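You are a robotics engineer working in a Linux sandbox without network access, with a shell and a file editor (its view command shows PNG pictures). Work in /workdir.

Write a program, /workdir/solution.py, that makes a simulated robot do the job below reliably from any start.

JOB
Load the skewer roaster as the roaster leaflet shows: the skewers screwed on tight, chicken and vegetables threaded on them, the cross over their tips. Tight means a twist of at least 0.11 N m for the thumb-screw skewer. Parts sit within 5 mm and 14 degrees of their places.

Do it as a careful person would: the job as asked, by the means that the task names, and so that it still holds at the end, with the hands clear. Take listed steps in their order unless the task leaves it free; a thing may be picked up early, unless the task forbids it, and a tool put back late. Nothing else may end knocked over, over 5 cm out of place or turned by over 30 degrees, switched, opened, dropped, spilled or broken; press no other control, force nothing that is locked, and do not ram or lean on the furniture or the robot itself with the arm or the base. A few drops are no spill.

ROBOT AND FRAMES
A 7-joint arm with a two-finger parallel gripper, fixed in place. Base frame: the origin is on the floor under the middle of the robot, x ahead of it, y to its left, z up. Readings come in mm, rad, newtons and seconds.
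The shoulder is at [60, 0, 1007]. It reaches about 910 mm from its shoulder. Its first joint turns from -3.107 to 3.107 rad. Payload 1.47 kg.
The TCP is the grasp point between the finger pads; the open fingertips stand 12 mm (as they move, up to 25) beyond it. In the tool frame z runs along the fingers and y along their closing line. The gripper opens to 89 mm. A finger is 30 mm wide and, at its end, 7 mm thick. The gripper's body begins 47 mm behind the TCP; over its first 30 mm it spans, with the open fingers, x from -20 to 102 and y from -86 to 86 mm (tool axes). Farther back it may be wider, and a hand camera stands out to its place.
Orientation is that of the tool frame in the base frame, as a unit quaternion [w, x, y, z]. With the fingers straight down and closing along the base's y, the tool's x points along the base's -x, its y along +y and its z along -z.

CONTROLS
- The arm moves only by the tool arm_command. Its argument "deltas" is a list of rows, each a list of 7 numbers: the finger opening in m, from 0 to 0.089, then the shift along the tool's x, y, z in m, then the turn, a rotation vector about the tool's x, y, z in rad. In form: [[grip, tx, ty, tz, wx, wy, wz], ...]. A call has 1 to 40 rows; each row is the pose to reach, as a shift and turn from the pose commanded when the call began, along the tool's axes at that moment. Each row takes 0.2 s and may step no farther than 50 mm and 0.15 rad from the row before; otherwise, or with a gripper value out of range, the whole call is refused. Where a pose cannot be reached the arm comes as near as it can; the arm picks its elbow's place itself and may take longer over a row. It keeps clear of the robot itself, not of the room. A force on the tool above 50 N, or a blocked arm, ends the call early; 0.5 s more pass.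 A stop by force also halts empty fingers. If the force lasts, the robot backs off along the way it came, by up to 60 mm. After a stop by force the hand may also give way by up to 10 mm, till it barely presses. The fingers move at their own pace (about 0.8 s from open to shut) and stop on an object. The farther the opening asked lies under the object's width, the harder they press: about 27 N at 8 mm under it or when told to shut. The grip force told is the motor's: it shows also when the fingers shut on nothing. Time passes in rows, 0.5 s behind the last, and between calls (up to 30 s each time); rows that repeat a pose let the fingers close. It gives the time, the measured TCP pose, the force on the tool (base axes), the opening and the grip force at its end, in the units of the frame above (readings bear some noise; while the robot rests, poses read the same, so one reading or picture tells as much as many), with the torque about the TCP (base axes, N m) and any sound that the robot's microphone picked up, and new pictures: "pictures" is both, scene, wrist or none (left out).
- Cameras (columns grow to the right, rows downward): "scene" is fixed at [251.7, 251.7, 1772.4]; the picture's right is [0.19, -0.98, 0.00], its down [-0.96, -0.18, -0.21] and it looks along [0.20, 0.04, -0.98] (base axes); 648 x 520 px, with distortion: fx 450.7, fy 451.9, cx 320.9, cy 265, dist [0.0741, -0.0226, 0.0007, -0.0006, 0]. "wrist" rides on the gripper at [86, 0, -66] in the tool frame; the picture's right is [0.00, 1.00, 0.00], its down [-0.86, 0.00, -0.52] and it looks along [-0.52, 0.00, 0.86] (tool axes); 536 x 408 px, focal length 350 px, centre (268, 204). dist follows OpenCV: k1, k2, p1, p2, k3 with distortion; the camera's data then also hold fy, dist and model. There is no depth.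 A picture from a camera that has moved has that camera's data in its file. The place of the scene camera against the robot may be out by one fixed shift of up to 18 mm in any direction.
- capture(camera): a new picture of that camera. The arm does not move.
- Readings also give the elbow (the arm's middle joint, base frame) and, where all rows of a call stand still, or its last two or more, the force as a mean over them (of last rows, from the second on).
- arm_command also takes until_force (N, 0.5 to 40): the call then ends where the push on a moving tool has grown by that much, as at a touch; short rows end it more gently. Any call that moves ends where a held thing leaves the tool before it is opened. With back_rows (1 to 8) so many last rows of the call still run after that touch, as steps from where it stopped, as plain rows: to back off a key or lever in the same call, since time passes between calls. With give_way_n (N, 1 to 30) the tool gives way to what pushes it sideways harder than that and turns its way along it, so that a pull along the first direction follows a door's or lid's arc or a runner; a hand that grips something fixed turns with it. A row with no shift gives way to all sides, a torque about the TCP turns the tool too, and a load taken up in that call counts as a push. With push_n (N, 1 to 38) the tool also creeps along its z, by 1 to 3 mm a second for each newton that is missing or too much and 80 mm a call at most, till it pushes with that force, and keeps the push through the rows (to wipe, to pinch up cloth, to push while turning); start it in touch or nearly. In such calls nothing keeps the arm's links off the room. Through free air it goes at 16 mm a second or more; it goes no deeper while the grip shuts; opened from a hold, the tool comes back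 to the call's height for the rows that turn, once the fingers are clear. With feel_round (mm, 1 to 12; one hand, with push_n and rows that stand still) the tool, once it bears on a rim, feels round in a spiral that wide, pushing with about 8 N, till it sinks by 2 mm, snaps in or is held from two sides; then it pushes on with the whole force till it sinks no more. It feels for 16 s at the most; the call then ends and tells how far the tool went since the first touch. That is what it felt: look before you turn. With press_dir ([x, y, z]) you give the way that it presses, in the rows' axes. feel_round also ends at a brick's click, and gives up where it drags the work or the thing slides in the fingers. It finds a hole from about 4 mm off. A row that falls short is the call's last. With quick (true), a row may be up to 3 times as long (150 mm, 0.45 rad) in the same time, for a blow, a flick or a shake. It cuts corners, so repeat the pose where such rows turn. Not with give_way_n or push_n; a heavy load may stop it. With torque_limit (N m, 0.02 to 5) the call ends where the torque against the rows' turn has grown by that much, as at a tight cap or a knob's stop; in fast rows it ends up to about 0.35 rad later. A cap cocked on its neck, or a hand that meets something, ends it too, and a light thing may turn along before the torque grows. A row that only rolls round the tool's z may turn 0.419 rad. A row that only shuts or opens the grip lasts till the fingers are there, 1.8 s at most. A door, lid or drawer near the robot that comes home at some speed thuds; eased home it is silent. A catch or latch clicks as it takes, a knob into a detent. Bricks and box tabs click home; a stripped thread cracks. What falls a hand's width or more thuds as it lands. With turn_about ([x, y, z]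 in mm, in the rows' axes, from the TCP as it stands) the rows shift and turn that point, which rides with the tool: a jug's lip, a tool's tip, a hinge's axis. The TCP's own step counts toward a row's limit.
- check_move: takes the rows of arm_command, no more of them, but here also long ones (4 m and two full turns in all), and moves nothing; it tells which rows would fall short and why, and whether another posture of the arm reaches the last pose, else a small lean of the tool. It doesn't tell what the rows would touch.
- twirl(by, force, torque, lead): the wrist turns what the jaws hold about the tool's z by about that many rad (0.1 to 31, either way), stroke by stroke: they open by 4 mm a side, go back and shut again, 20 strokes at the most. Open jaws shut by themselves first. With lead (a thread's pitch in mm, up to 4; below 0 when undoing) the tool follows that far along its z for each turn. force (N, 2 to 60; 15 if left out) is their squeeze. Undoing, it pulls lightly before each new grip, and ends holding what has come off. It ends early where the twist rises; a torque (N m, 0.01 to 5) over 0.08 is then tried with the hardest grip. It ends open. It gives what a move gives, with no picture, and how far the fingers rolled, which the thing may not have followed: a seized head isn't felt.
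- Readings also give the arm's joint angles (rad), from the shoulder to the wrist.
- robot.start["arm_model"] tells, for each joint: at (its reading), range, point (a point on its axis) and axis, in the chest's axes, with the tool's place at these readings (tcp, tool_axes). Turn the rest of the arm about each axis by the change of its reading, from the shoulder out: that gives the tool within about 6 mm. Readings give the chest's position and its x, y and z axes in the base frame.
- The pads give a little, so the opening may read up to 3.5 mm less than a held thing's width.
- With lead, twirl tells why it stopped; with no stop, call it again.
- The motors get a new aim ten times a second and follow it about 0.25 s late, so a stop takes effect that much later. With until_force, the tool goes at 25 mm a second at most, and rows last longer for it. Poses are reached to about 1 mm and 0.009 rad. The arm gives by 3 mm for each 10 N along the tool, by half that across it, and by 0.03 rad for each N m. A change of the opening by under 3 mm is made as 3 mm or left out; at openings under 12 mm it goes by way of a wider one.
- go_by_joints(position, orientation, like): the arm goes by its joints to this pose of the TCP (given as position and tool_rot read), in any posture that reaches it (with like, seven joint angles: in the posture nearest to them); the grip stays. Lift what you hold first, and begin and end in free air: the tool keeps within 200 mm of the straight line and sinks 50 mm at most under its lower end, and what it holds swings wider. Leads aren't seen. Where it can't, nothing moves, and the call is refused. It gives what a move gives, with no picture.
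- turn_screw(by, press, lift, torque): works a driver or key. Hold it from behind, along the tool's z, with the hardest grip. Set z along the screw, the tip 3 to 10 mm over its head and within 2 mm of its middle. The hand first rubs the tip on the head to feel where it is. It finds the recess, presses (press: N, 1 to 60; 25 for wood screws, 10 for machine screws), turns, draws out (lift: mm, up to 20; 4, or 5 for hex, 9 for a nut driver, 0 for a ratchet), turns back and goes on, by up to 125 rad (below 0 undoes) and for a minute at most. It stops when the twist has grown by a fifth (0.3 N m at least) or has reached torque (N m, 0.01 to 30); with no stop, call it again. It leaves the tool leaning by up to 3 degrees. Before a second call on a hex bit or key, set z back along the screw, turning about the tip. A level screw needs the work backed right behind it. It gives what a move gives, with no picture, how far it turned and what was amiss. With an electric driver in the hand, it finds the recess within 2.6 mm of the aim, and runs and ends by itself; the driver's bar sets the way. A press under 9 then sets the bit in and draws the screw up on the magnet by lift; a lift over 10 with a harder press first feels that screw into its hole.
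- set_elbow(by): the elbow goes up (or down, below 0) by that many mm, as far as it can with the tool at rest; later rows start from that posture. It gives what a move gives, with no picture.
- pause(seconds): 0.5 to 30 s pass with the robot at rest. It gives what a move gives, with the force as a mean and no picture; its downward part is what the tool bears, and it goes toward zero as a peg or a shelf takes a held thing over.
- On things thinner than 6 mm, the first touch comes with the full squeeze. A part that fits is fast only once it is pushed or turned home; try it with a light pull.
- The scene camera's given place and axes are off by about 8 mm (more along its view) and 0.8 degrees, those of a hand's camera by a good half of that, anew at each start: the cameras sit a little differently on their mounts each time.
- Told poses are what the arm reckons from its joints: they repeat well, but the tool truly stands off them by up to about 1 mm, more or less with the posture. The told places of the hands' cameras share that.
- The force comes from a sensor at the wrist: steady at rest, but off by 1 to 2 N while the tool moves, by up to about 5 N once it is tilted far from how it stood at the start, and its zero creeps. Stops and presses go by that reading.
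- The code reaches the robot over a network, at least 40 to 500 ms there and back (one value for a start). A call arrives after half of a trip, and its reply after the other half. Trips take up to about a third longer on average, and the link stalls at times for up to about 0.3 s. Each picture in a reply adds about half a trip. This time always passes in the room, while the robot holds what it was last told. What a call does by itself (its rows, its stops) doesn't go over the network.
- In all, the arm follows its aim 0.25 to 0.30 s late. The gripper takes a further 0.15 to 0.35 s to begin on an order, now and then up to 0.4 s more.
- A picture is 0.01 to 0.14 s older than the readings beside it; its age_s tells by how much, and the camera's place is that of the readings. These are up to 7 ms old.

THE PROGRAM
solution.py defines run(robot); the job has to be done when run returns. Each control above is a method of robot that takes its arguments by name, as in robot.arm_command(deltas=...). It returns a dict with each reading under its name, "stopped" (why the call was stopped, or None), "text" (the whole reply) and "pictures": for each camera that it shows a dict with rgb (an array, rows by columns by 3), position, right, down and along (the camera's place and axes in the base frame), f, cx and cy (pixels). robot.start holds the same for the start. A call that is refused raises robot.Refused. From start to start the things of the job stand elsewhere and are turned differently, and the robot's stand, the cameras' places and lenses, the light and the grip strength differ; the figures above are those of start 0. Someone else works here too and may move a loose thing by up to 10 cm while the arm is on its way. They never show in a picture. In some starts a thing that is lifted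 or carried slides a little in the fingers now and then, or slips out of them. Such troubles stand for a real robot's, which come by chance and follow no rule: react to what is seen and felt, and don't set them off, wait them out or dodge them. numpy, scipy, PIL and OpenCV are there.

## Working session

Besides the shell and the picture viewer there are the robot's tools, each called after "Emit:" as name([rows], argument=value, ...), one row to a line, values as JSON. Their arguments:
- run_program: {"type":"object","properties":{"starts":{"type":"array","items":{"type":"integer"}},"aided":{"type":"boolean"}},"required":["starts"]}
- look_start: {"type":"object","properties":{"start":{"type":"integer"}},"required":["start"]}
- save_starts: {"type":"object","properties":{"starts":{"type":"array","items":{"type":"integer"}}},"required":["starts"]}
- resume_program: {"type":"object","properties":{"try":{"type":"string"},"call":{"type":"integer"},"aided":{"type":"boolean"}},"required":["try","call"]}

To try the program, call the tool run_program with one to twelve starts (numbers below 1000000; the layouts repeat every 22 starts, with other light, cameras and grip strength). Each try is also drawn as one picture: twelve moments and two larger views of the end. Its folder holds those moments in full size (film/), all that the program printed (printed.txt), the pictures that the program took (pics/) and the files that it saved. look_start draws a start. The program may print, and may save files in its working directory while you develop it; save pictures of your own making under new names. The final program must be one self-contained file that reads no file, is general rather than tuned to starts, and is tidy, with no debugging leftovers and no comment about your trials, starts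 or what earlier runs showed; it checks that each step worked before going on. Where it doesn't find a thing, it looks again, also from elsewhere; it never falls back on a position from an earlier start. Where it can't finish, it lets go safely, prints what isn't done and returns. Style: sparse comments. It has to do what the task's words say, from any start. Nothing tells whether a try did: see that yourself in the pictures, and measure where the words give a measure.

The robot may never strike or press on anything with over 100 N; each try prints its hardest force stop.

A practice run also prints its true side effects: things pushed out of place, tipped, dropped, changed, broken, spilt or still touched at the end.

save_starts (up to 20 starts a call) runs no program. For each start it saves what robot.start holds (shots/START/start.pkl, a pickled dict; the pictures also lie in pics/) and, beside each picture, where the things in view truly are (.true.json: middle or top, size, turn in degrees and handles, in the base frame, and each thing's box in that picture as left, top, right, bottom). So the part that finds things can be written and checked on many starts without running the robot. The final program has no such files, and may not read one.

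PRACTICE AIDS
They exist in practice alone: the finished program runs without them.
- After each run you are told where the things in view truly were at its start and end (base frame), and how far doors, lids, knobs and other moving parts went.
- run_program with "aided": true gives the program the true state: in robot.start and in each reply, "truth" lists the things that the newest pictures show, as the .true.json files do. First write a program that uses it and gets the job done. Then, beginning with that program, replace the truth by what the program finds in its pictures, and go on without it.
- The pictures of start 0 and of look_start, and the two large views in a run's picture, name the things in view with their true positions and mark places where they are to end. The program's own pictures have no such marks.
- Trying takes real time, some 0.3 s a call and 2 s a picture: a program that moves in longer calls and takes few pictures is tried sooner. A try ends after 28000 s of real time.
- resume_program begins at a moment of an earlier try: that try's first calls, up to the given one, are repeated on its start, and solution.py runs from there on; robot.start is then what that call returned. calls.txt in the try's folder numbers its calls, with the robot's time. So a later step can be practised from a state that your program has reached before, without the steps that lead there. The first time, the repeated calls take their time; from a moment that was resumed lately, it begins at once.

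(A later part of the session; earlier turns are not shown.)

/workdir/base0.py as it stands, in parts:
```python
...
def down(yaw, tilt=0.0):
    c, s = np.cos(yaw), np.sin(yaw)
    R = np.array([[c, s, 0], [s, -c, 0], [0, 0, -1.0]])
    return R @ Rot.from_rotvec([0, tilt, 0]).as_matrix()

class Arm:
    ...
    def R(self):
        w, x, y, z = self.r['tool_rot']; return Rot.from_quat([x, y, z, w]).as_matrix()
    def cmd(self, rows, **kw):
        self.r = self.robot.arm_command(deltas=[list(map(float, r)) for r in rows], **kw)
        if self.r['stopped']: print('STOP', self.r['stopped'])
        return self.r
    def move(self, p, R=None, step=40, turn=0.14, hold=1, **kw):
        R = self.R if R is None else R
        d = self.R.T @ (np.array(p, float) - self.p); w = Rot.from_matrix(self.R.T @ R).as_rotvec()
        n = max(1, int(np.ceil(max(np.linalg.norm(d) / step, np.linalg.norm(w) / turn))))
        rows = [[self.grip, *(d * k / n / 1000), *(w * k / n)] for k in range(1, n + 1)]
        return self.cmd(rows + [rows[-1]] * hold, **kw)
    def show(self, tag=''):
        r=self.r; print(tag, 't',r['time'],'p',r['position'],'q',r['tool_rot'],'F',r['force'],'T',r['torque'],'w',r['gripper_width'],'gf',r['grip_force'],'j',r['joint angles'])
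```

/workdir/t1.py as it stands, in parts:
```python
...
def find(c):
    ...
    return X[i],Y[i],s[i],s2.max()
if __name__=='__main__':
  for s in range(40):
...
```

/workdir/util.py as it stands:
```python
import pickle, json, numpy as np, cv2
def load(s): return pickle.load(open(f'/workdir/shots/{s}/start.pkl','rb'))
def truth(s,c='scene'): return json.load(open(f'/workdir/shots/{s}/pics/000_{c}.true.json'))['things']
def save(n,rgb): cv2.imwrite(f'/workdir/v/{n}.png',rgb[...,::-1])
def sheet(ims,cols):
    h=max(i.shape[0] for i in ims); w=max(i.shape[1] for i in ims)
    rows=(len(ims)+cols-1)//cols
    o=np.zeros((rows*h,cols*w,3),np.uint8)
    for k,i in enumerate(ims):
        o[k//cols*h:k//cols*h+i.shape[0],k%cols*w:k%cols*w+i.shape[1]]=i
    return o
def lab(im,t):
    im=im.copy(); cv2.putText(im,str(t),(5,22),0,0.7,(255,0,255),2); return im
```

Emit:
run_program(starts=[0,1,5], aided=true)

```text
start 0: the program ran to its end; ended at 54 s after 21 calls; force stops 0; side effects: none; picture: runs/005_start0/film.png
truly, at the start (base frame, mm): spiced chicken chunk middle [354.0, 585.0, 758.0], turned -64.0 degrees; spiced chicken chunk middle [513.0, 624.0, 754.0], turned -115.0 degrees; red pepper chunk middle [486.0, 508.0, 752.0], turned -45.0 degrees; spiced chicken chunk middle [199.0, 541.0, 754.0], turned 166.0 degrees; spiced chicken chunk middle [384.0, 511.0, 758.0], turned 20.0 degrees; courgette round middle [387.0, 409.0, 752.0], turned -25.0 degrees; spiced chicken chunk middle [291.0, 559.0, 758.0], turned 75.0 degrees; spiced chicken chunk middle [334.0, 462.0, 758.0], turned 45.0 degrees; courgette round middle [338.0, 359.0, 752.0], turned -5.0 degrees; spiced chicken chunk middle [232.0, 465.0, 758.0], turned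 30.0 degrees; spiced chicken chunk middle [285.0, 429.0, 758.0], turned -19.0 degrees; red pepper chunk middle [453.0, 452.0, 752.0], turned 130.0 degrees; top cross middle [758.0, 157.0, 761.0], turned -41.0 degrees; thumb-screw skewer middle [608.0, 58.0, 800.0], turned -41.0 degrees; thumb-screw skewer middle [684.0, -7.0, 800.0], turned -41.0 degrees; thumb-screw skewer middle [652.0, 109.0, 800.0], turned -41.0 degrees
truly, at the end (base frame, mm): spiced chicken chunk middle [354.0, 585.0, 758.0], turned -64.0 degrees; spiced chicken chunk middle [513.0, 624.0, 754.0], turned -115.0 degrees; red pepper chunk middle [486.0, 508.0, 752.0], turned -45.0 degrees; spiced chicken chunk middle [199.0, 541.0, 754.0], turned 166.0 degrees; spiced chicken chunk middle [384.0, 511.0, 758.0], turned 20.0 degrees; courgette round middle [387.0, 409.0, 752.0], turned -25.0 degrees; spiced chicken chunk middle [291.0, 559.0, 758.0], turned 75.0 degrees; spiced chicken chunk middle [334.0, 462.0, 758.0], turned 45.0 degrees; courgette round middle [338.0, 359.0, 752.0], turned -5.0 degrees; spiced chicken chunk middle [232.0, 465.0, 758.0], turned 30.0 degrees; spiced chicken chunk middle [285.0, 429.0, 758.0], turned -19.0 degrees; red pepper chunk middle [453.0, 452.0, 752.0], turned 130.0 degrees; top cross middle [758.0, 157.0, 761.0], turned -41.0 degrees; thumb-screw skewer middle [608.0, 58.0, 800.0], turned -41.0 degrees; thumb-screw skewer middle [684.0, -7.0, 800.0], turned -41.0 degrees; thumb-screw skewer middle [652.0, 109.0, 800.0], turned -41.0 degrees

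start 1: the program ran to its end; ended at 57 s after 21 calls; force stops 0; side effects: none; picture: runs/005_start1/film.png
truly, at the start (base frame, mm): spiced chicken chunk middle [553.0, 165.0, 758.0], turned -90.0 degrees; spiced chicken chunk middle [553.0, 90.0, 758.0], turned -50.0 degrees; red pepper chunk middle [717.0, 200.0, 748.0], turned -103.0 degrees; spiced chicken chunk middle [620.0, 106.0, 754.0], turned 162.0 degrees; spiced chicken chunk middle [483.0, 90.0, 758.0], turned -25.0 degrees; courgette round middle [411.0, 35.0, 752.0], turned 7.0 degrees; spiced chicken chunk middle [405.0, 245.0, 754.0], turned -81.0 degrees; spiced chicken chunk middle [413.0, 90.0, 758.0], turned 0.0 degrees; courgette round middle [323.0, 17.0, 752.0], turned 66.0 degrees; spiced chicken chunk middle [343.0, 192.0, 758.0], turned -115.0 degrees; spiced chicken chunk middle [343.0, 90.0, 758.0], turned 25.0 degrees; red pepper chunk middle [483.0, 0.0, 752.0], turned -79.0 degrees; top cross middle [506.0, -425.0, 761.0], turned -94.0 degrees; thumb-screw skewer middle [337.0, -362.0, 800.0], turned -94.0 degrees; thumb-screw skewer middle [330.0, -462.0, 800.0], turned -94.0 degrees; thumb-screw skewer middle [405.0, -367.0, 800.0], turned -94.0 degrees
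truly, at the end (base frame, mm): spiced chicken chunk middle [553.0, 165.0, 758.0], turned -90.0 degrees; spiced chicken chunk middle [553.0, 90.0, 758.0], turned -50.0 degrees; red pepper chunk middle [717.0, 200.0, 748.0], turned -103.0 degrees; spiced chicken chunk middle [620.0, 106.0, 754.0], turned 162.0 degrees; spiced chicken chunk middle [483.0, 90.0, 758.0], turned -25.0 degrees; courgette round middle [411.0, 35.0, 752.0], turned 7.0 degrees; spiced chicken chunk middle [405.0, 245.0, 754.0], turned -81.0 degrees; spiced chicken chunk middle [413.0, 90.0, 758.0], turned 0.0 degrees; courgette round middle [323.0, 17.0, 752.0], turned 66.0 degrees; spiced chicken chunk middle [343.0, 192.0, 758.0], turned -115.0 degrees; spiced chicken chunk middle [343.0, 90.0, 758.0], turned 25.0 degrees; red pepper chunk middle [483.0, 0.0, 752.0], turned -79.0 degrees; top cross middle [506.0, -425.0, 761.0], turned -94.0 degrees; thumb-screw skewer middle [337.0, -362.0, 800.0], turned -94.0 degrees; thumb-screw skewer middle [330.0, -462.0, 800.0], turned -94.0 degrees; thumb-screw skewer middle [405.0, -367.0, 800.0], turned -94.0 degrees

start 5: the program ran to its end; ended at 53 s after 21 calls; force stops 0; side effects: none; picture: runs/005_start5/film.png
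truly, at the start (base frame, mm): spiced chicken chunk middle [123.0, 621.0, 754.0], turned 171.0 degrees; spiced chicken chunk middle [287.0, 546.0, 758.0], turned -6.0 degrees; red pepper chunk middle [339.0, 492.0, 752.0], turned -46.0 degrees; spiced chicken chunk middle [184.0, 676.0, 754.0], turned -47.0 degrees; spiced chicken chunk middle [237.0, 497.0, 758.0], turned 19.0 degrees; courgette round middle [238.0, 394.0, 752.0], turned -26.0 degrees; spiced chicken chunk middle [10.0, 505.0, 754.0], turned -170.0 degrees; spiced chicken chunk middle [186.0, 448.0, 758.0], turned 44.0 degrees; courgette round middle [182.0, 325.0, 752.0], turned 6.0 degrees; spiced chicken chunk middle [66.0, 552.0, 754.0], turned -144.0 degrees; spiced chicken chunk middle [136.0, 400.0, 758.0], turned 69.0 degrees; red pepper chunk middle [308.0, 445.0, 752.0], turned -152.0 degrees; top cross middle [582.0, 192.0, 761.0], turned 131.0 degrees; thumb-screw skewer middle [462.0, 65.0, 800.0], turned -40.0 degrees; thumb-screw skewer middle [539.0, 1.0, 800.0], turned -40.0 degrees; thumb-screw skewer middle [506.0, 117.0, 800.0], turned -40.0 degrees
truly, at the end (base frame, mm): spiced chicken chunk middle [123.0, 621.0, 754.0], turned 171.0 degrees; spiced chicken chunk middle [287.0, 546.0, 758.0], turned -6.0 degrees; red pepper chunk middle [339.0, 492.0, 752.0], turned -46.0 degrees; spiced chicken chunk middle [184.0, 676.0, 754.0], turned -47.0 degrees; spiced chicken chunk middle [237.0, 497.0, 758.0], turned 19.0 degrees; courgette round middle [238.0, 394.0, 752.0], turned -26.0 degrees; spiced chicken chunk middle [10.0, 505.0, 754.0], turned -170.0 degrees; spiced chicken chunk middle [186.0, 448.0, 758.0], turned 44.0 degrees; courgette round middle [182.0,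 325.0, 752.0], turned 6.0 degrees; spiced chicken chunk middle [136.0, 400.0, 758.0], turned 69.0 degrees; red pepper chunk middle [308.0, 445.0, 752.0], turned -152.0 degrees; top cross middle [582.0, 192.0, 761.0], turned 131.0 degrees; thumb-screw skewer middle [462.0, 65.0, 800.0], turned -40.0 degrees; thumb-screw skewer middle [539.0, 1.0, 800.0], turned -40.0 degrees; thumb-screw skewer middle [506.0, 117.0, 800.0], turned -40.0 degrees; thumb-screw skewer middle [583.0, 53.0, 800.0], turned -40.0 degrees
```

```bash
cd /workdir; ls runs
```

```text
003_start0
004_start0
005_start0
005_start1
005_start5
```

```bash
cd /workdir; python3 -c "
from util import *
T,L=pickle.load(open('runs/005_start5/log.pkl','rb'))
ims=[lab(l['pictures']['wrist']['rgb'],i) for i,l in enumerate(L)]
save('a',cv2.resize(sheet(ims,5),None,fx=0.72,fy=0.72,interpolation=cv2.INTER_AREA))
for l in L: print(l['tag'],l['position'],l['joint angles'],l['stopped'])
"
```

```text
base [369.5, 331.8, 880.7] [1.026, 0.063, -0.208, 2.234, 0.012, 0.85, -1.74] None
base [408.5, 299.3, 982.3] [0.84, 0.002, -0.337, 2.033, 0.473, 1.23, -1.937] None
base [399.2, 326.2, 845.4] [1.1, 0.183, -0.34, 2.206, 0.093, 0.766, -0.649] None
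base [377.2, 310.8, 883.8] [1.079, -0.12, -0.25, 2.529, -0.628, 0.489, 1.197] None
base [415.0, 287.4, 880.9] [0.979, 0.075, -0.302, 2.218, 0.031, 0.857, 1.611] None
base [479.9, 274.3, 884.9] [0.799, 0.346, -0.361, 1.847, 0.384, 1.19, 0.71] None
tools [611.5, 129.2, 1049.8] [0.771, 0.188, -0.494, 1.658, -0.175, 1.161, 1.059] None
tools [627.9, 198.7, 1044.2] [0.578, 0.298, -0.335, 1.508, 0.223, 1.187, -0.658] None
tools [509.9, 215.1, 992.5] [0.571, 0.086, -0.127, 1.866, 0.009, 1.197, -1.991] None
skewer [461.2, 65.3, 900.0] [0.417, -0.124, -0.25, 2.377, -0.04, 0.887, -1.859] None
skewer [462.4, 65.4, 900.4] [0.311, -0.119, -0.148, 2.374, -0.019, 0.887, -0.386] None
cross [581.7, 192.0, 900.2] [0.459, 0.349, -0.12, 1.789, 0.049, 1.005, -0.042] None
cross [582.0, 192.0, 879.2] [0.258, 0.374, 0.106, 1.815, -0.047, 0.953, -1.475] None
food [177.9, 504.2, 1071.1] [0.625, -0.005, 0.541, 1.831, 0.459, 1.206, -1.403] None
food [196.3, 539.8, 1069.1] [0.672, 0.07, 0.73, 1.77, -0.223, 1.066, 0.618] None
piece [8.7, 504.0, 850.3] [0.885, 0.394, 0.841, 2.042, -0.384, 0.869, 0.082] None
piece [339.0, 491.1, 849.4] [0.489, 0.541, 0.66, 1.785, -0.398, 0.955, -0.546] None
piece [237.8, 394.8, 849.2] [0.309, 0.082, 0.84, 2.347, -0.084, 0.74, -0.644] None
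```

View /workdir/v/a.png

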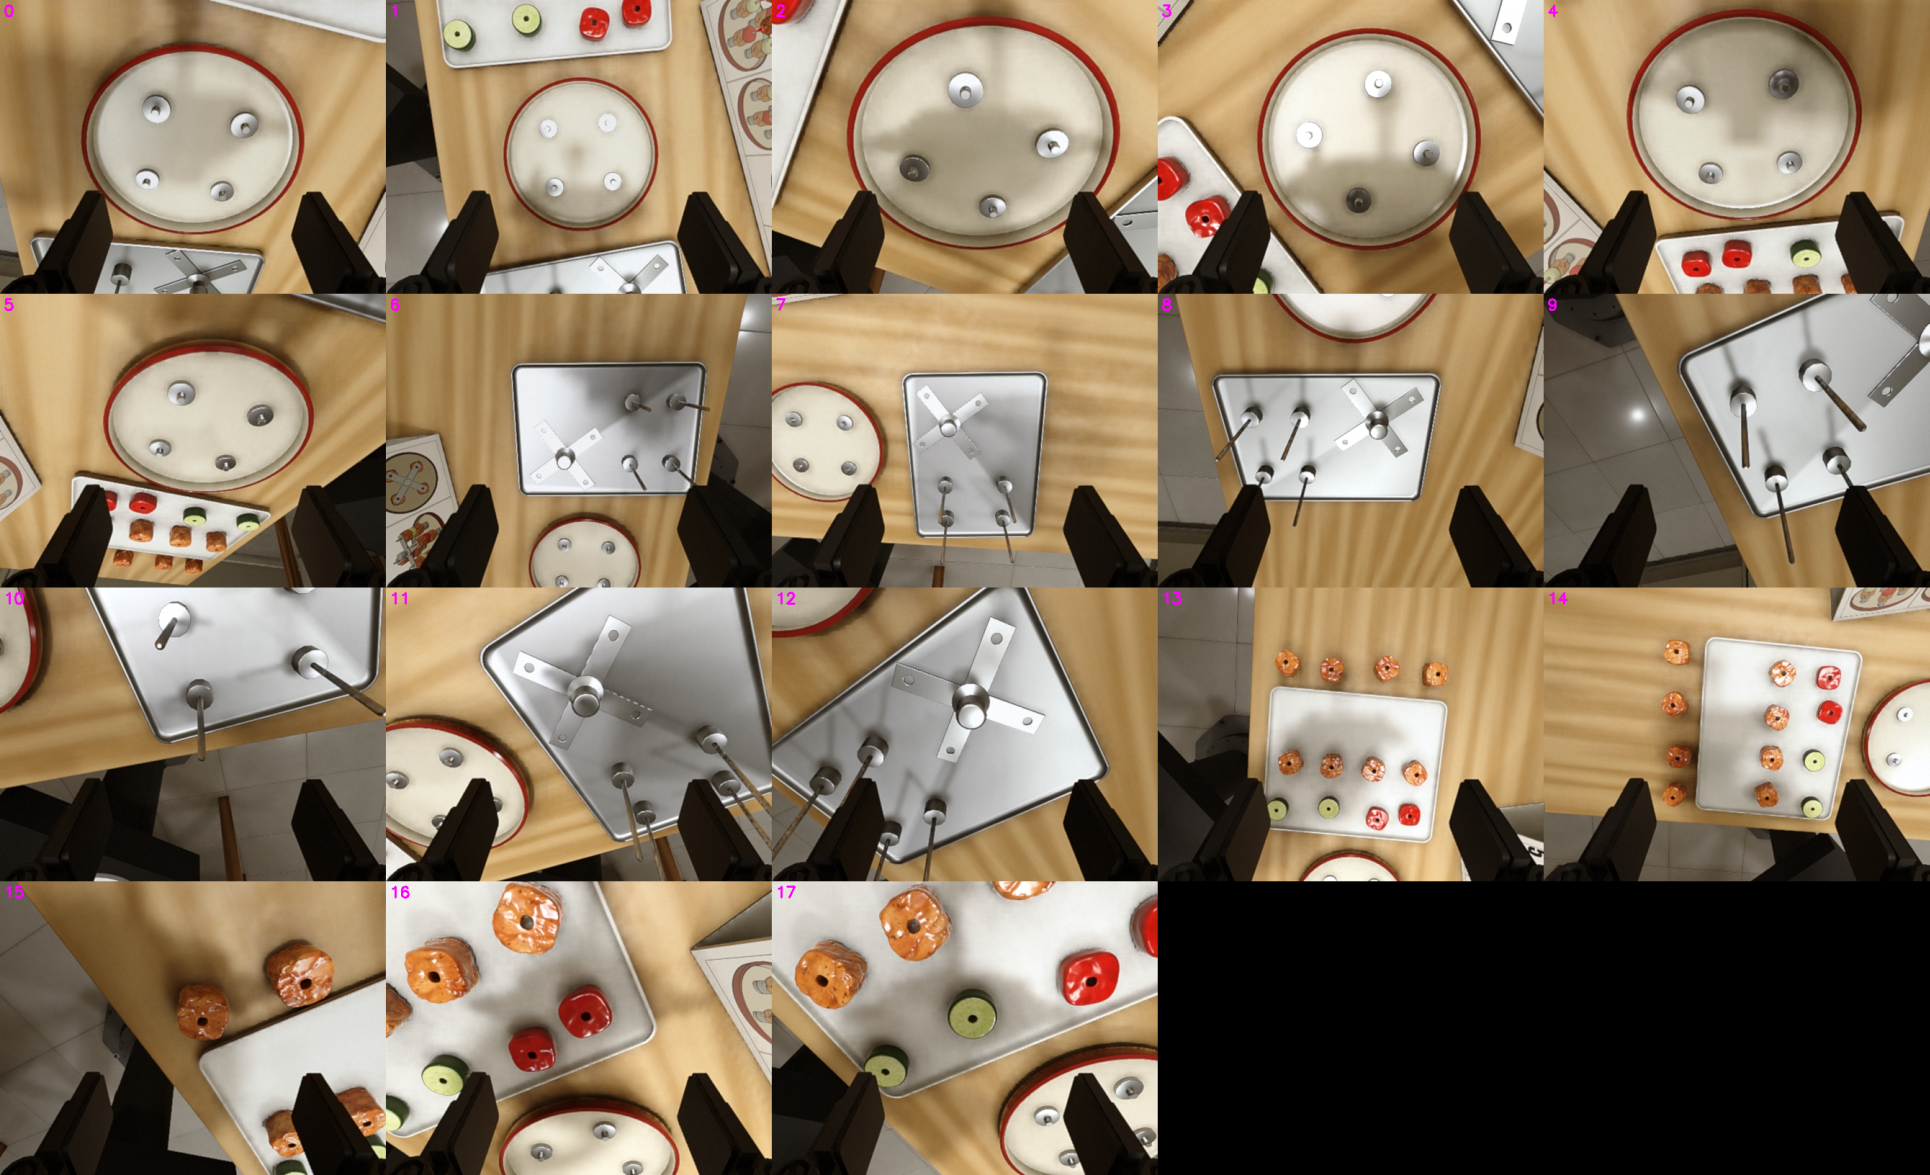

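```bash
cd /workdir; python3 -c "
from util import *
T,L=pickle.load(open('runs/005_start5/log.pkl','rb'))
def cr(i,x,y,h=45,z=5):
    im=L[i]['pictures']['wrist']['rgb']; x=int((x-(i%5)*386)/0.72); y=int((y-(i//5)*293.8)/0.72)
    return cv2.resize(cv2.getRectSubPix(im,(2*h,2*h),(x,y)),(450,450),interpolation=cv2.INTER_CUBIC)
save('a',sheet([cr(2,965,90),cr(2,914,167),cr(2,992,207,30),cr(2,985,30,35),cr(2,985,240,30),cr(9,1744,410),cr(9,1850,415,35),cr(12,970,705),cr(12,1025,718,35),cr(17,912,926,60),cr(17,1090,978,55),cr(17,972,1018,50)],4))
"
```

```text
(no output)
```

View /workdir/v/a.png

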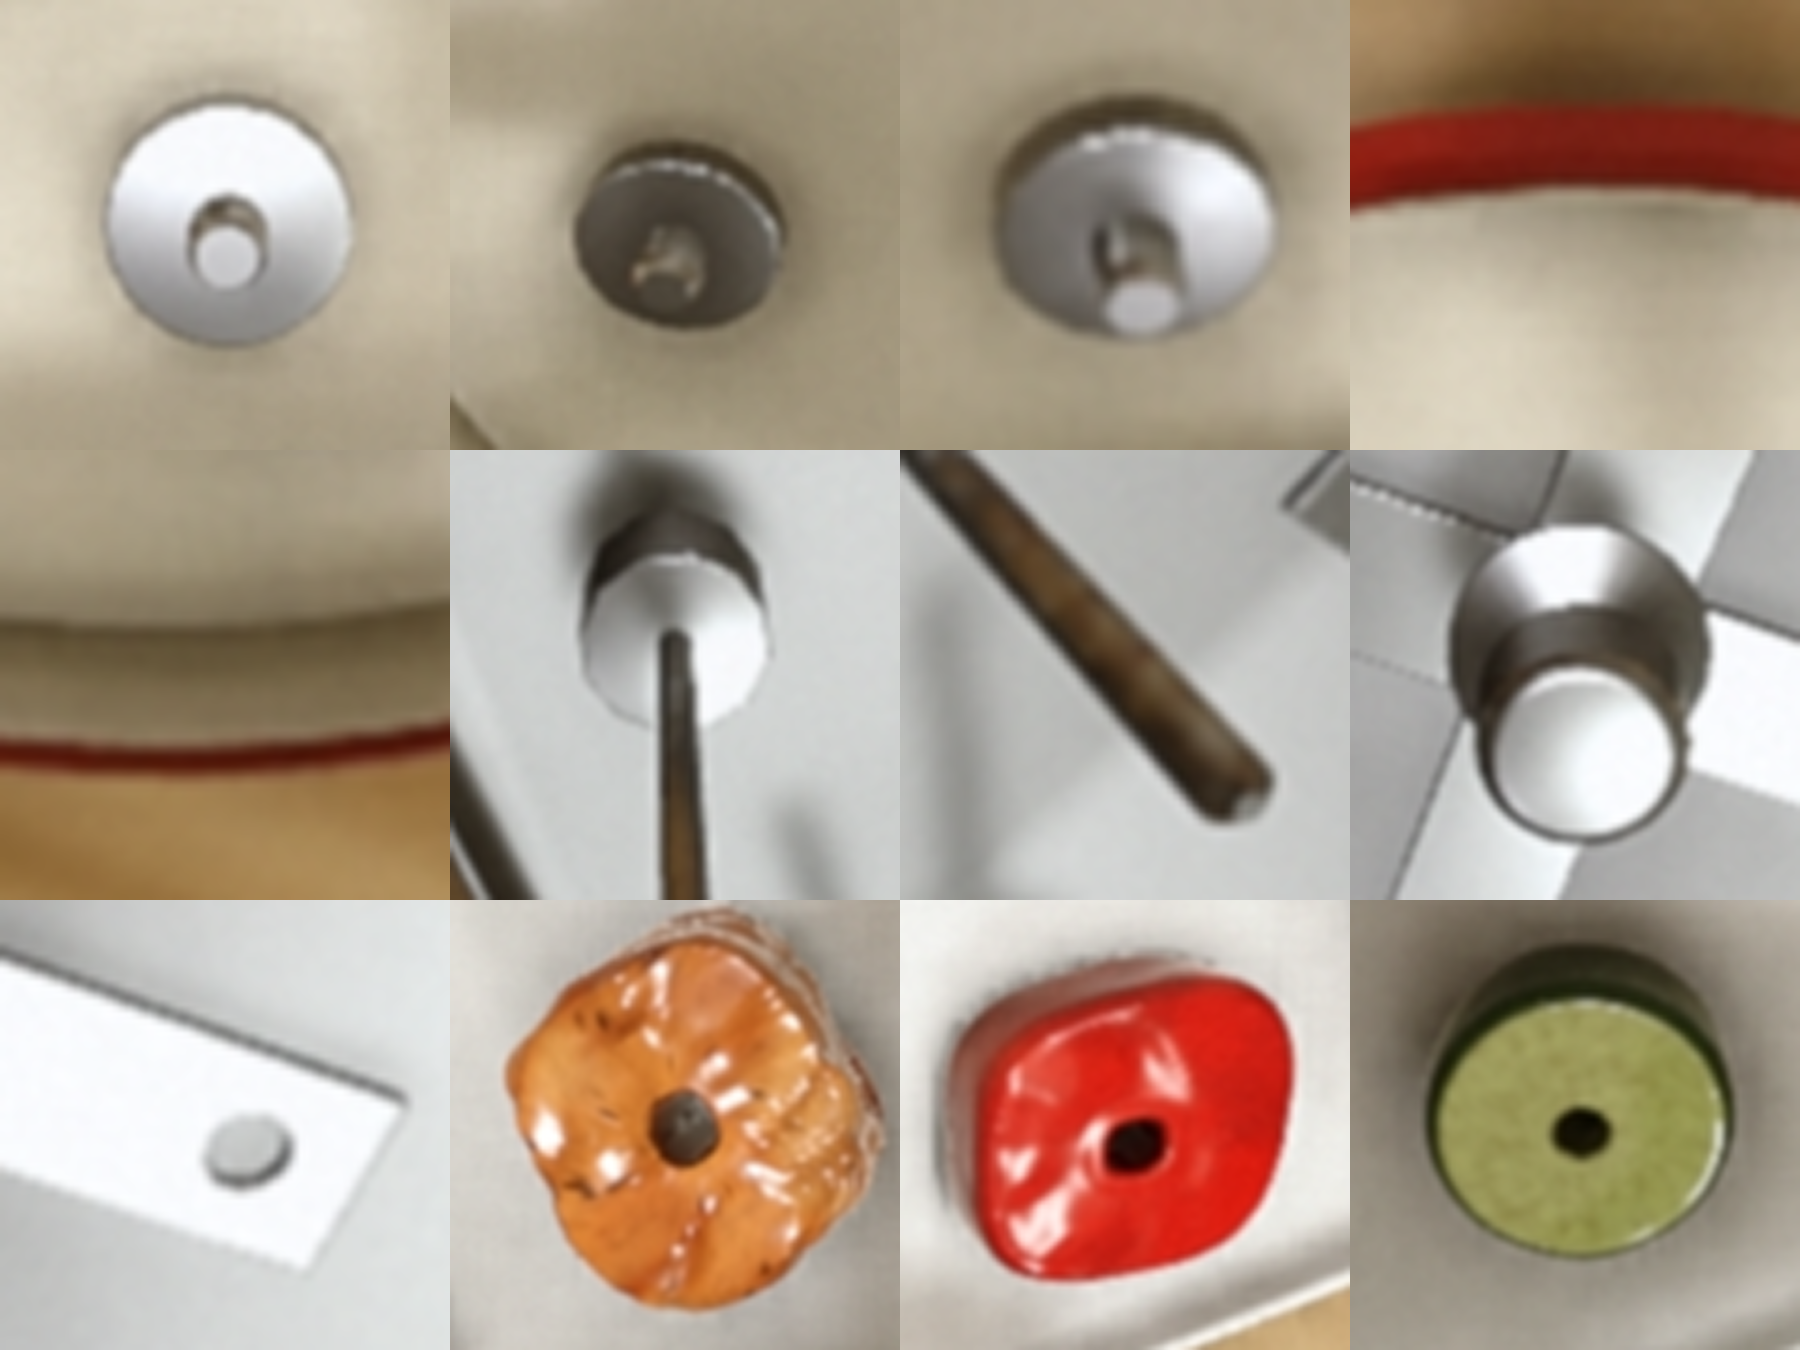

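```bash
cd /workdir; cat > cal0.py <<'E'
from util import *
import t1
from scipy.optimize import least_squares
from scipy.spatial.transform import Rotation as Rot
def rv(w): return Rot.from_rotvec(w).as_matrix()
class View:
    def __init__(s,r):
        c=r['pictures']['wrist']; s.c=c; s.rgb=c['rgb'].astype(np.float32)
        s.C0=np.array(c['position']); s.A0=np.stack([c['right'],c['down'],c['along']],1); s.f=c['f']; s.cc=np.array([c['cx'],c['cy']])
        w,x,y,z=r['tool_rot']; s.R=Rot.from_quat([x,y,z,w]).as_matrix(); s.p=np.array(r['position']); s.w=r['gripper_width']
        R,G,B=s.rgb[...,0],s.rgb[...,1],s.rgb[...,2]
        s.red=((R-G)-0.7*(G-B))[...,None]
        s.set(np.zeros(7))
    def set(s,e): s.C=s.C0+s.R@e[:3]; s.A=rv(s.R@e[3:6]/100)@s.A0; s.ff=s.f*(1+e[6]/100)
    def proj(s,P):
        q=(P-s.C)@s.A; return s.cc+s.ff*q[...,:2]/q[...,2:]
def seek(v,img,P,T,reach,sign):
    uv=v.proj(P); t=v.proj(P+0.05*T)-uv; t/=np.linalg.norm(t,axis=1)[:,None]; n=np.c_[-t[:,1],t[:,0]]
    s=np.arange(-reach-1,reach+1.01,.5); q=(uv[:,None]+s[None,:,None]*n[:,None]).astype(np.float32)
    pr=sum(cv2.remap(img,q[...,0]+np.float32(k*t[:,:1]),q[...,1]+np.float32(k*t[:,1:]),cv2.INTER_LINEAR) for k in (-1,0,1)).reshape(len(P),len(s),-1)/3
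    g=pr[:,2:]-pr[:,:-2]; g=sign*g[...,0] if sign else np.linalg.norm(g,axis=2)
    i=g[:,1:-1].argmax(1)+1; k=np.arange(len(P)); a,b,c=g[k,i-1],g[k,i],g[k,i+1]
    d=s[i+1]+0.25*np.clip((a-c)/np.minimum(a-2*b+c,-1e-6),-1,1)
    ok=(b>6)&(b>=a)&(b>=c)&(uv[:,0]>4)&(uv[:,0]<531)&(uv[:,1]>4)&(uv[:,1]<403)
    return uv+d[:,None]*n,n,ok
def fingers(v,uv): return (uv[:,1]>275)&(abs(uv[:,0]-268)>115)
th=np.linspace(0,2*np.pi,120,endpoint=False); tw=th[::4]
U=lambda a:np.c_[np.cos(a),np.sin(a),0*a]
def model(v,b,g):
    c=np.array([b[0],b[1],b[2]]); out=[]
    Pc=c+U(th)*g[0]+[0,0,g[1]]; T=U(th+np.pi/2); d=Pc-v.C; m=np.cross(d,T); m/=np.linalg.norm(m,axis=1)[:,None]; m*=np.sign((m*U(th)).sum(1))[:,None]
    far=(d*U(th)).sum(1)/abs(d[:,2])
    out.append(('out',v.red,Pc+g[2]*m,T,-1,far>0.1))
    out.append(('in',v.red,Pc-g[2]*m,T,1,far<0.15))
    out.append(('in2',v.red,c+U(th)*g[6]+[0,0,g[7]],T,1,far>0.25))
    for k in range(4):
        P=c+U(np.array([b[3]+k*np.pi/2]))*g[3]+U(tw)*g[4]+[0,0,g[5]]; d=P-v.C
        out.append(('w',v.rgb,P,U(tw+np.pi/2),0,(d*U(tw)).sum(1)/abs(d[:,2])>-0.05))
    return out
def yaw0(V,b):
    best=[]
    for v in V:
        im=v.rgb; ch=im[...,2]/(im[...,0]+10); a=np.radians(np.arange(90))
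        off=np.array([[x,y,0] for x in range(-8,9,4) for y in range(-8,9,4)])
        P=np.array([b[0],b[1],750])+58*U((a[:,None]+np.arange(4)*np.pi/2).ravel())[:,None]+off
        uv=v.proj(P).astype(np.float32); best.append(cv2.remap(ch,uv[...,0],uv[...,1],1).reshape(90,-1).mean(1))
    return np.radians(np.sum(best,0).argmax())
def run(sets,g,freeg=True):
    n=len(sets); x=np.concatenate([np.r_[np.zeros(7),b] for V,b in sets]+[g])
    for reach in (14,8,4,2,2):
        obs=[]
        for j,(V,_) in enumerate(sets):
            for v in V:
                v.set(x[11*j:11*j+7]); o=[]
                for nm,img,P,T,sg,use in model(v,x[11*j+7:11*j+11],x[11*n:]):
                    q,nn,ok=seek(v,img,P,T,reach if nm!='w' else min(reach,6),sg); o.append((q,nn,ok&use&~fingers(v,q)))
                obs.append(o)
        def res(x,det=False):
            r=[];it=iter(obs);D=[]
            for j,(V,_) in enumerate(sets):
                for v in V:
                    v.set(x[11*j:11*j+7])
                    for (nm,img,P,T,sg,use),(q,nn,ok) in zip(model(v,x[11*j+7:11*j+11],x[11*n:]),next(it)):
                        r.append(((v.proj(P)-q)*nn).sum(1)[ok]); D.append((j,nm,r[-1]))
                r.append(x[11*j:11*j+7]*[.2,.2,.2,1,1,1,30]); r.append([(x[11*j+9]-740)*30])
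            r.append((x[11*n:]-g)*(0.1 if freeg and reach<5 else 100))
            return D if det else np.concatenate(r)
        x=least_squares(res,x,loss='soft_l1',f_scale=0.5,max_nfev=12).x
    D=res(x,True)
    for j in range(n):
        print(np.round(x[11*j:11*j+11],2),{k:np.round(np.std(np.concatenate([r for jj,nm,r in D if jj==j and nm==k])),2) for k in('out','in','in2','w')})
    print(np.round(x[11*n:],2)); return x
if __name__=='__main__':
    sets=[]
    for s in (0,1,5):
        T,L=pickle.load(open(f'runs/005_start{s}/log.pkl','rb')); V=[View(l) for l in L if l['tag']=='base']
        b=np.mean([t1.find(v.c)[:2] for v in V],0); sets.append((V,np.r_[b,740,yaw0(V,b)])); print(sets[-1][1])
        print(np.mean([v.R.T@(v.C0-v.p) for v in V],0),np.mean([v.R.T@v.A0 for v in V],0)[:,2])
    np.set_printoptions(suppress=True,linewidth=200)
    x=run(sets,np.array([101,19,2,58,12.5,10,99,19.]))
    pickle.dump(x,open('x0.pkl','wb'))
E
time python3 cal0.py
```

```text
[5.41500000e+02 3.01000000e+02 7.40000000e+02 1.74532925e-02]
[ 8.65006907e+01  5.75660754e-02 -6.61919065e+01] [-5.17353482e-01 -3.27662813e-04  8.55774654e-01]
[ 449.         -170.          740.            0.76794487]
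[ 86.4451144   -0.1536271  -66.04330596] [-5.17412640e-01  8.19114740e-04  8.55721801e-01]
[4.02000000e+02 3.02000000e+02 7.40000000e+02 1.74532925e-02]
[ 8.63157179e+01 -3.17453428e-02 -6.61285003e+01] [-5.17615832e-01 -4.53483546e-04  8.55624372e-01]
[  0.64  -0.71   5.58  -0.54   0.26  -0.06   0.   544.24 302.18 740.02   0.  ] {'out': np.float64(0.35), 'in': np.float64(0.41), 'in2': np.float64(0.26), 'w': np.float64(0.51)}
[  -3.81    0.46    4.21   -0.19   -0.05   -0.54   -0.01  449.   -169.65  739.98    0.79] {'out': np.float64(0.31), 'in': np.float64(0.53), 'in2': np.float64(0.25), 'w': np.float64(0.51)}
[  3.04  -4.14  -8.84   0.48   0.44  -0.15  -0.01 401.43 302.47 740.     0.  ] {'out': np.float64(0.34), 'in': np.float64(0.3), 'in2': np.float64(0.2), 'w': np.float64(0.49)}
[99.7  18.69  2.3  56.71 12.12 10.72 97.52 20.06]
real	0m14.164s
user	0m16.925s
sys	0m0.419s
```

```bash
cd /workdir; cat > cal1.py <<'E'
from cal0 import *
np.set_printoptions(suppress=True,linewidth=200,precision=2)
x=pickle.load(open('x0.pkl','rb')); ims=[]
for j,s in enumerate((0,1,5)):
    T,L=pickle.load(open(f'runs/005_start{s}/log.pkl','rb')); V=[View(l) for l in L if l['tag']=='base']
    e=x[11*j:11*j+7]; b=x[11*j+7:11*j+11]; g=x[33:]
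    for v in V:
        v.set(e); o=[]
        for nm,img,P,T,sg,use in model(v,b,g):
            q,nn,ok=seek(v,img,P,T,3,sg); o.append((q,nn,ok&use&~fingers(v,q)))
        f=lambda b:np.concatenate([((v.proj(m[2])-q)*nn).sum(1)[ok] for m,(q,nn,ok) in zip(model(v,b,g),o)])
        r=least_squares(f,b,loss='soft_l1',f_scale=.3); print(s,(r.x-b)*[1,1,1,57],np.median(abs(r.fun)).round(2))
    v=V[0]; im=np.median([u.rgb for u in V],0); im=(255*(im/255)**0.6).astype(np.uint8)
    big=cv2.resize(im,None,fx=3,fy=3,interpolation=cv2.INTER_CUBIC)
    for sg in (-1,1):
        pts=np.array([[15,sg*44.35,-10],[15,sg*44.35,12],[-15,sg*44.35,12],[-15,sg*44.35,-10]])
        uv=v.proj(v.p+pts@v.R.T)*3+1
        cv2.polylines(big,[np.round(uv*8).astype(np.int32)],False,(0,255,0),1,cv2.LINE_AA,3)
    ims.append(big[800:])
save('a',sheet(ims,1))
E
python3 cal1.py
```

```text
0 [-0.11  0.12  0.01 -0.14] 0.16
0 [ 0.07 -0.23 -0.33  0.14] 0.21
0 [-0.06 -0.1  -0.09  0.02] 0.21
0 [ 0.2  -0.06  0.18 -0.02] 0.14
0 [-0.02  0.08  0.17  0.07] 0.19
0 [-0.22  0.18 -0.2  -0.01] 0.2
1 [ 0.29  0.18 -0.1   0.  ] 0.15
1 [-0.08 -0.05  0.11  0.19] 0.17
1 [ 0.04 -0.17 -0.06 -0.17] 0.23
1 [-0.16 -0.    0.19 -0.02] 0.17
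1 [0.04 0.21 0.06 0.2 ] 0.15
1 [-0.11 -0.2  -0.21  0.1 ] 0.2
5 [ 0.08 -0.12 -0.35 -0.09] 0.14
5 [-0.    0.07 -0.14 -0.09] 0.14
5 [ 0.05 -0.03  0.02  0.07] 0.16
5 [-0.04 -0.04  0.06 -0.06] 0.11
5 [ 0.02 -0.03  0.1   0.12] 0.15
5 [ 0.29  0.03  0.29 -0.02] 0.16
```

View /workdir/v/a.png

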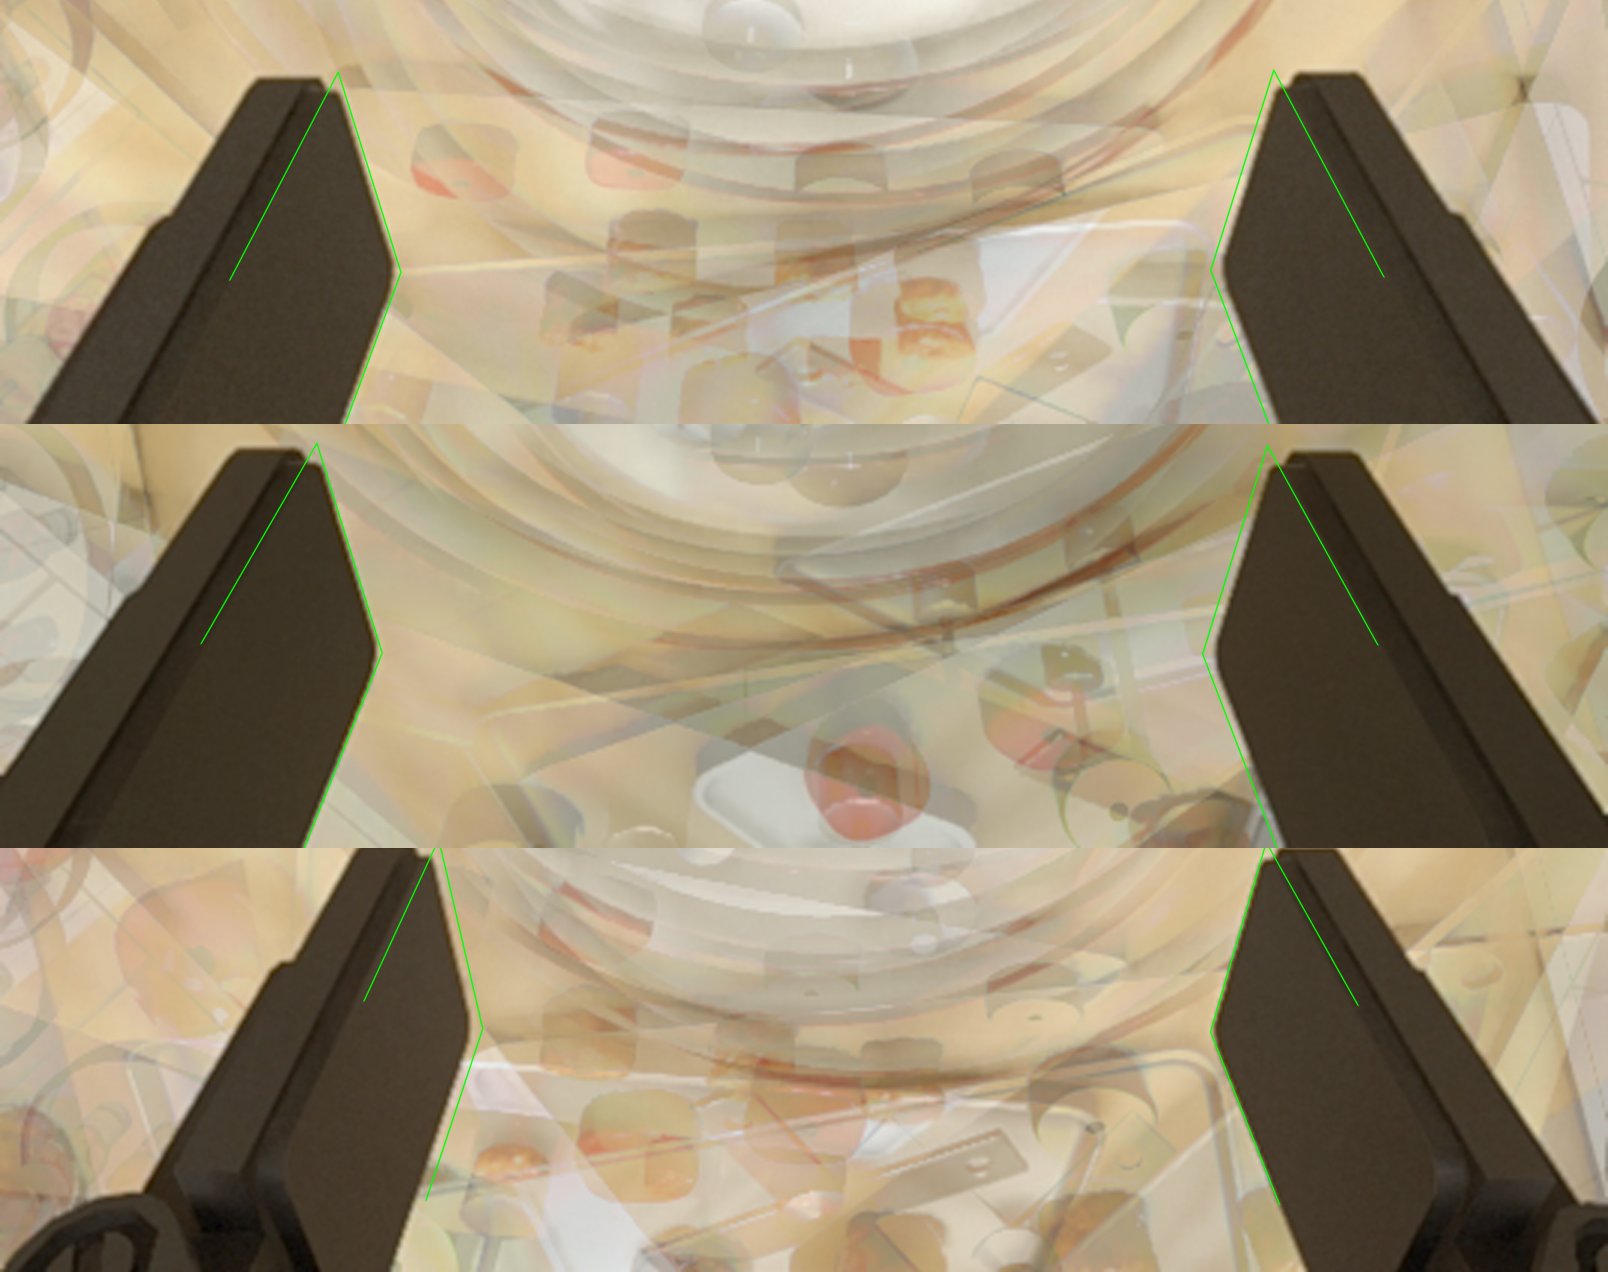

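```bash
cd /workdir; cat > base1.py <<'E'
def helpers(a):
    def goto(p,R=None,pic=None,**kw):
        a.move(p,R,**kw)
        R=a.R if R is None else R
        if pic: a.move(p,R,pictures=pic,hold=1); a.log.append(a.r)
        else: a.move(p,R,hold=0)
    def grip(w,n=2,**kw):
        a.grip=w/1000; a.cmd([[a.grip,0,0,0,0,0,0]]*n,**kw)
    def snap(c='wrist'):
        a.cmd([[a.grip,0,0,0,0,0,0]],pictures=c); a.log.append(a.r)
    return goto,grip,snap
def txt(r): print(' | '.join(l for l in r['text'].split('\n') if not l.startswith(('chest','elbow','joint','tool_rot'))))
E
{ cat base0.py base1.py; cat <<'E'
def run(robot):
    a = Arm(robot); goto,grip,snap=helpers(a)
    R=down(np.radians(45+60))
    a.move([450,250,1000],R); a.grip=0.03
    goto([652,109,900],R,'wrist')
    goto([652,109,841],R,'wrist'); txt(a.r)
    grip(0,3); txt(a.r); snap()
    goto([652,109,900],R,'wrist'); txt(a.r)
    goto([652,109,980],R)
    goto([600.8,302.2,980],R)
    goto([600.8,302.2,866],R,'wrist'); txt(a.r)
    a.move([600.8,302.2,840],R,step=2,hold=0,until_force=4); txt(a.r)
    snap(); txt(a.r)
    a.r=robot.twirl(by=12,force=30,torque=0.14,lead=1.25); txt(a.r)
    a.grip=a.r['gripper_width']/1000
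    snap('both'); txt(a.r)
    pickle.dump(a.log, open('log.pkl','wb'))
E
} > solution.py
cat > sh.py <<'E'
import sys,glob
from util import *
d=sys.argv[1]; fs=sorted(glob.glob(f'runs/{d}/pics/*_wrist.png'))
sel=eval(f'fs[{sys.argv[2]}]') if ':' in sys.argv[2] else [f'runs/{d}/pics/{int(i):03d}_wrist.png' for i in sys.argv[2].split(',')]
z=float(sys.argv[3]) if len(sys.argv)>3 else 1; c=int(sys.argv[4]) if len(sys.argv)>4 else 3
save('a',cv2.resize(sheet([lab(cv2.imread(f)[...,::-1],f.split('/')[-1][:3]) for f in sel],c),None,fx=z,fy=z,interpolation=cv2.INTER_AREA if z<1 else cv2.INTER_CUBIC))
E
```

```text
(no output)
```

Emit:
run_program(starts=[0], aided=true)

```text
start 0: the program ran to its end; ended at 66 s after 19 calls; force stops 0; side effects: none; picture: runs/006_start0/film.png
truly, at the start (base frame, mm): spiced chicken chunk middle [354.0, 585.0, 758.0], turned -64.0 degrees; spiced chicken chunk middle [513.0, 624.0, 754.0], turned -115.0 degrees; red pepper chunk middle [486.0, 508.0, 752.0], turned -45.0 degrees; spiced chicken chunk middle [199.0, 541.0, 754.0], turned 166.0 degrees; spiced chicken chunk middle [384.0, 511.0, 758.0], turned 20.0 degrees; courgette round middle [387.0, 409.0, 752.0], turned -25.0 degrees; spiced chicken chunk middle [291.0, 559.0, 758.0], turned 75.0 degrees; spiced chicken chunk middle [334.0, 462.0, 758.0], turned 45.0 degrees; courgette round middle [338.0, 359.0, 752.0], turned -5.0 degrees; spiced chicken chunk middle [232.0, 465.0, 758.0], turned 30.0 degrees; spiced chicken chunk middle [285.0, 429.0, 758.0], turned -19.0 degrees; red pepper chunk middle [453.0, 452.0, 752.0], turned 130.0 degrees; top cross middle [758.0, 157.0, 761.0], turned -41.0 degrees; thumb-screw skewer middle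 [608.0, 58.0, 800.0], turned -41.0 degrees; thumb-screw skewer middle [684.0, -7.0, 800.0], turned -41.0 degrees; thumb-screw skewer middle [652.0, 109.0, 800.0], turned -41.0 degrees
truly, at the end (base frame, mm): spiced chicken chunk middle [354.0, 585.0, 758.0], turned -64.0 degrees; spiced chicken chunk middle [513.0, 624.0, 754.0], turned -115.0 degrees; red pepper chunk middle [486.0, 508.0, 752.0], turned -45.0 degrees; spiced chicken chunk middle [199.0, 541.0, 754.0], turned 166.0 degrees; spiced chicken chunk middle [384.0, 511.0, 758.0], turned 20.0 degrees; courgette round middle [387.0, 409.0, 752.0], turned -25.0 degrees; spiced chicken chunk middle [291.0, 559.0, 758.0], turned 75.0 degrees; spiced chicken chunk middle [334.0, 462.0, 758.0], turned 45.0 degrees; courgette round middle [338.0, 359.0, 752.0], turned -5.0 degrees; spiced chicken chunk middle [232.0, 465.0, 758.0], turned 30.0 degrees; spiced chicken chunk middle [285.0, 429.0, 758.0], turned -19.0 degrees; red pepper chunk middle [453.0, 452.0, 752.0], turned 130.0 degrees; top cross middle [758.0, 157.0, 761.0], turned -41.0 degrees; thumb-screw skewer middle [608.0, 58.0, 800.0], turned -41.0 degrees; thumb-screw skewer middle [684.0, -7.0, 800.0], turned -41.0 degrees; thumb-screw skewer middle [600.0, 303.0, 812.0], turned 7.0 degrees
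time: 8.7 | position: [652.0, 108.8, 842.0] | force: [0.1, 0.0, 0.1] | torque: [-0.01, 0.02, 0.0] | gripper_width: 29.6 | grip_force: 0.1
time: 10.5 | position: [652.1, 108.8, 841.9] | force: [0.3, 0.0, 0.2] | mean force: [0.14, 0.07, 0.06] | torque: [0.02, 0.0, -0.01] | gripper_width: 4.8 | grip_force: 25.3
time: 13.6 | position: [651.9, 108.8, 899.4] | force: [0.1, -0.1, -0.8] | torque: [0.01, 0.01, 0.0] | gripper_width: 4.8 | grip_force: 25.3
time: 21.0 | position: [601.3, 302.5, 865.9] | force: [0.0, 0.0, -1.0] | torque: [0.0, 0.0, 0.0] | gripper_width: 4.8 | grip_force: 25.4
STOP stopped in row 7: the force on the tool changed by as much as was asked; the commanded pose now lies on the row's line, as far along as the tool got
time: 22.9 | position: [601.0, 302.5, 856.7] | force: [-0.9, -0.1, 0.4] | torque: [-0.01, -0.07, 0.01] | gripper_width: 4.8 | grip_force: 25.0 | stopped in row 7: the force on the tool changed by as much as was asked; the commanded pose now lies on the row's line, as far along as the tool got
time: 23.7 | position: [601.0, 302.5, 856.7] | force: [-0.9, 0.0, 0.1] | mean force: [-0.74, -0.25, 0.2] | torque: [-0.02, -0.07, 0.0] | gripper_width: 4.8 | grip_force: 25.5
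time: 65.3 | position: [601.2, 301.5, 853.8] | force: [0.1, 0.1, 0.0] | mean force: [0.05, 0.0, 0.09] | torque: [-0.02, 0.01, 0.0] | gripper_width: 12.7 | grip_force: 0.1 | fingers rolled: 12.008 | strokes: 5
time: 66.1 | position: [601.2, 301.5, 853.8] | force: [0.1, -0.1, 0.1] | mean force: [0.18, -0.1, 0.11] | torque: [0.02, 0.01, 0.0] | gripper_width: 12.7 | grip_force: 0.1
```

```bash
cd /workdir; d=$(ls runs | tail -1); cat runs/$d/printed.txt; python3 sh.py $d 2: 0.9 3
```

```text
time: 8.7 | position: [652.0, 108.8, 842.0] | force: [0.1, 0.0, 0.1] | torque: [-0.01, 0.02, 0.0] | gripper_width: 29.6 | grip_force: 0.1
time: 10.5 | position: [652.1, 108.8, 841.9] | force: [0.3, 0.0, 0.2] | mean force: [0.14, 0.07, 0.06] | torque: [0.02, 0.0, -0.01] | gripper_width: 4.8 | grip_force: 25.3
time: 13.6 | position: [651.9, 108.8, 899.4] | force: [0.1, -0.1, -0.8] | torque: [0.01, 0.01, 0.0] | gripper_width: 4.8 | grip_force: 25.3
time: 21.0 | position: [601.3, 302.5, 865.9] | force: [0.0, 0.0, -1.0] | torque: [0.0, 0.0, 0.0] | gripper_width: 4.8 | grip_force: 25.4
STOP stopped in row 7: the force on the tool changed by as much as was asked; the commanded pose now lies on the row's line, as far along as the tool got
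time: 22.9 | position: [601.0, 302.5, 856.7] | force: [-0.9, -0.1, 0.4] | torque: [-0.01, -0.07, 0.01] | gripper_width: 4.8 | grip_force: 25.0 | stopped in row 7: the force on the tool changed by as much as was asked; the commanded pose now lies on the row's line, as far along as the tool got
time: 23.7 | position: [601.0, 302.5, 856.7] | force: [-0.9, 0.0, 0.1] | mean force: [-0.74, -0.25, 0.2] | torque: [-0.02, -0.07, 0.0] | gripper_width: 4.8 | grip_force: 25.5
time: 65.3 | position: [601.2, 301.5, 853.8] | force: [0.1, 0.1, 0.0] | mean force: [0.05, 0.0, 0.09] | torque: [-0.02, 0.01, 0.0] | gripper_width: 12.7 | grip_force: 0.1 | fingers rolled: 12.008 | strokes: 5
time: 66.1 | position: [601.2, 301.5, 853.8] | force: [0.1, -0.1, 0.1] | mean force: [0.18, -0.1, 0.11] | torque: [0.02, 0.01, 0.0] | gripper_width: 12.7 | grip_force: 0.1
```

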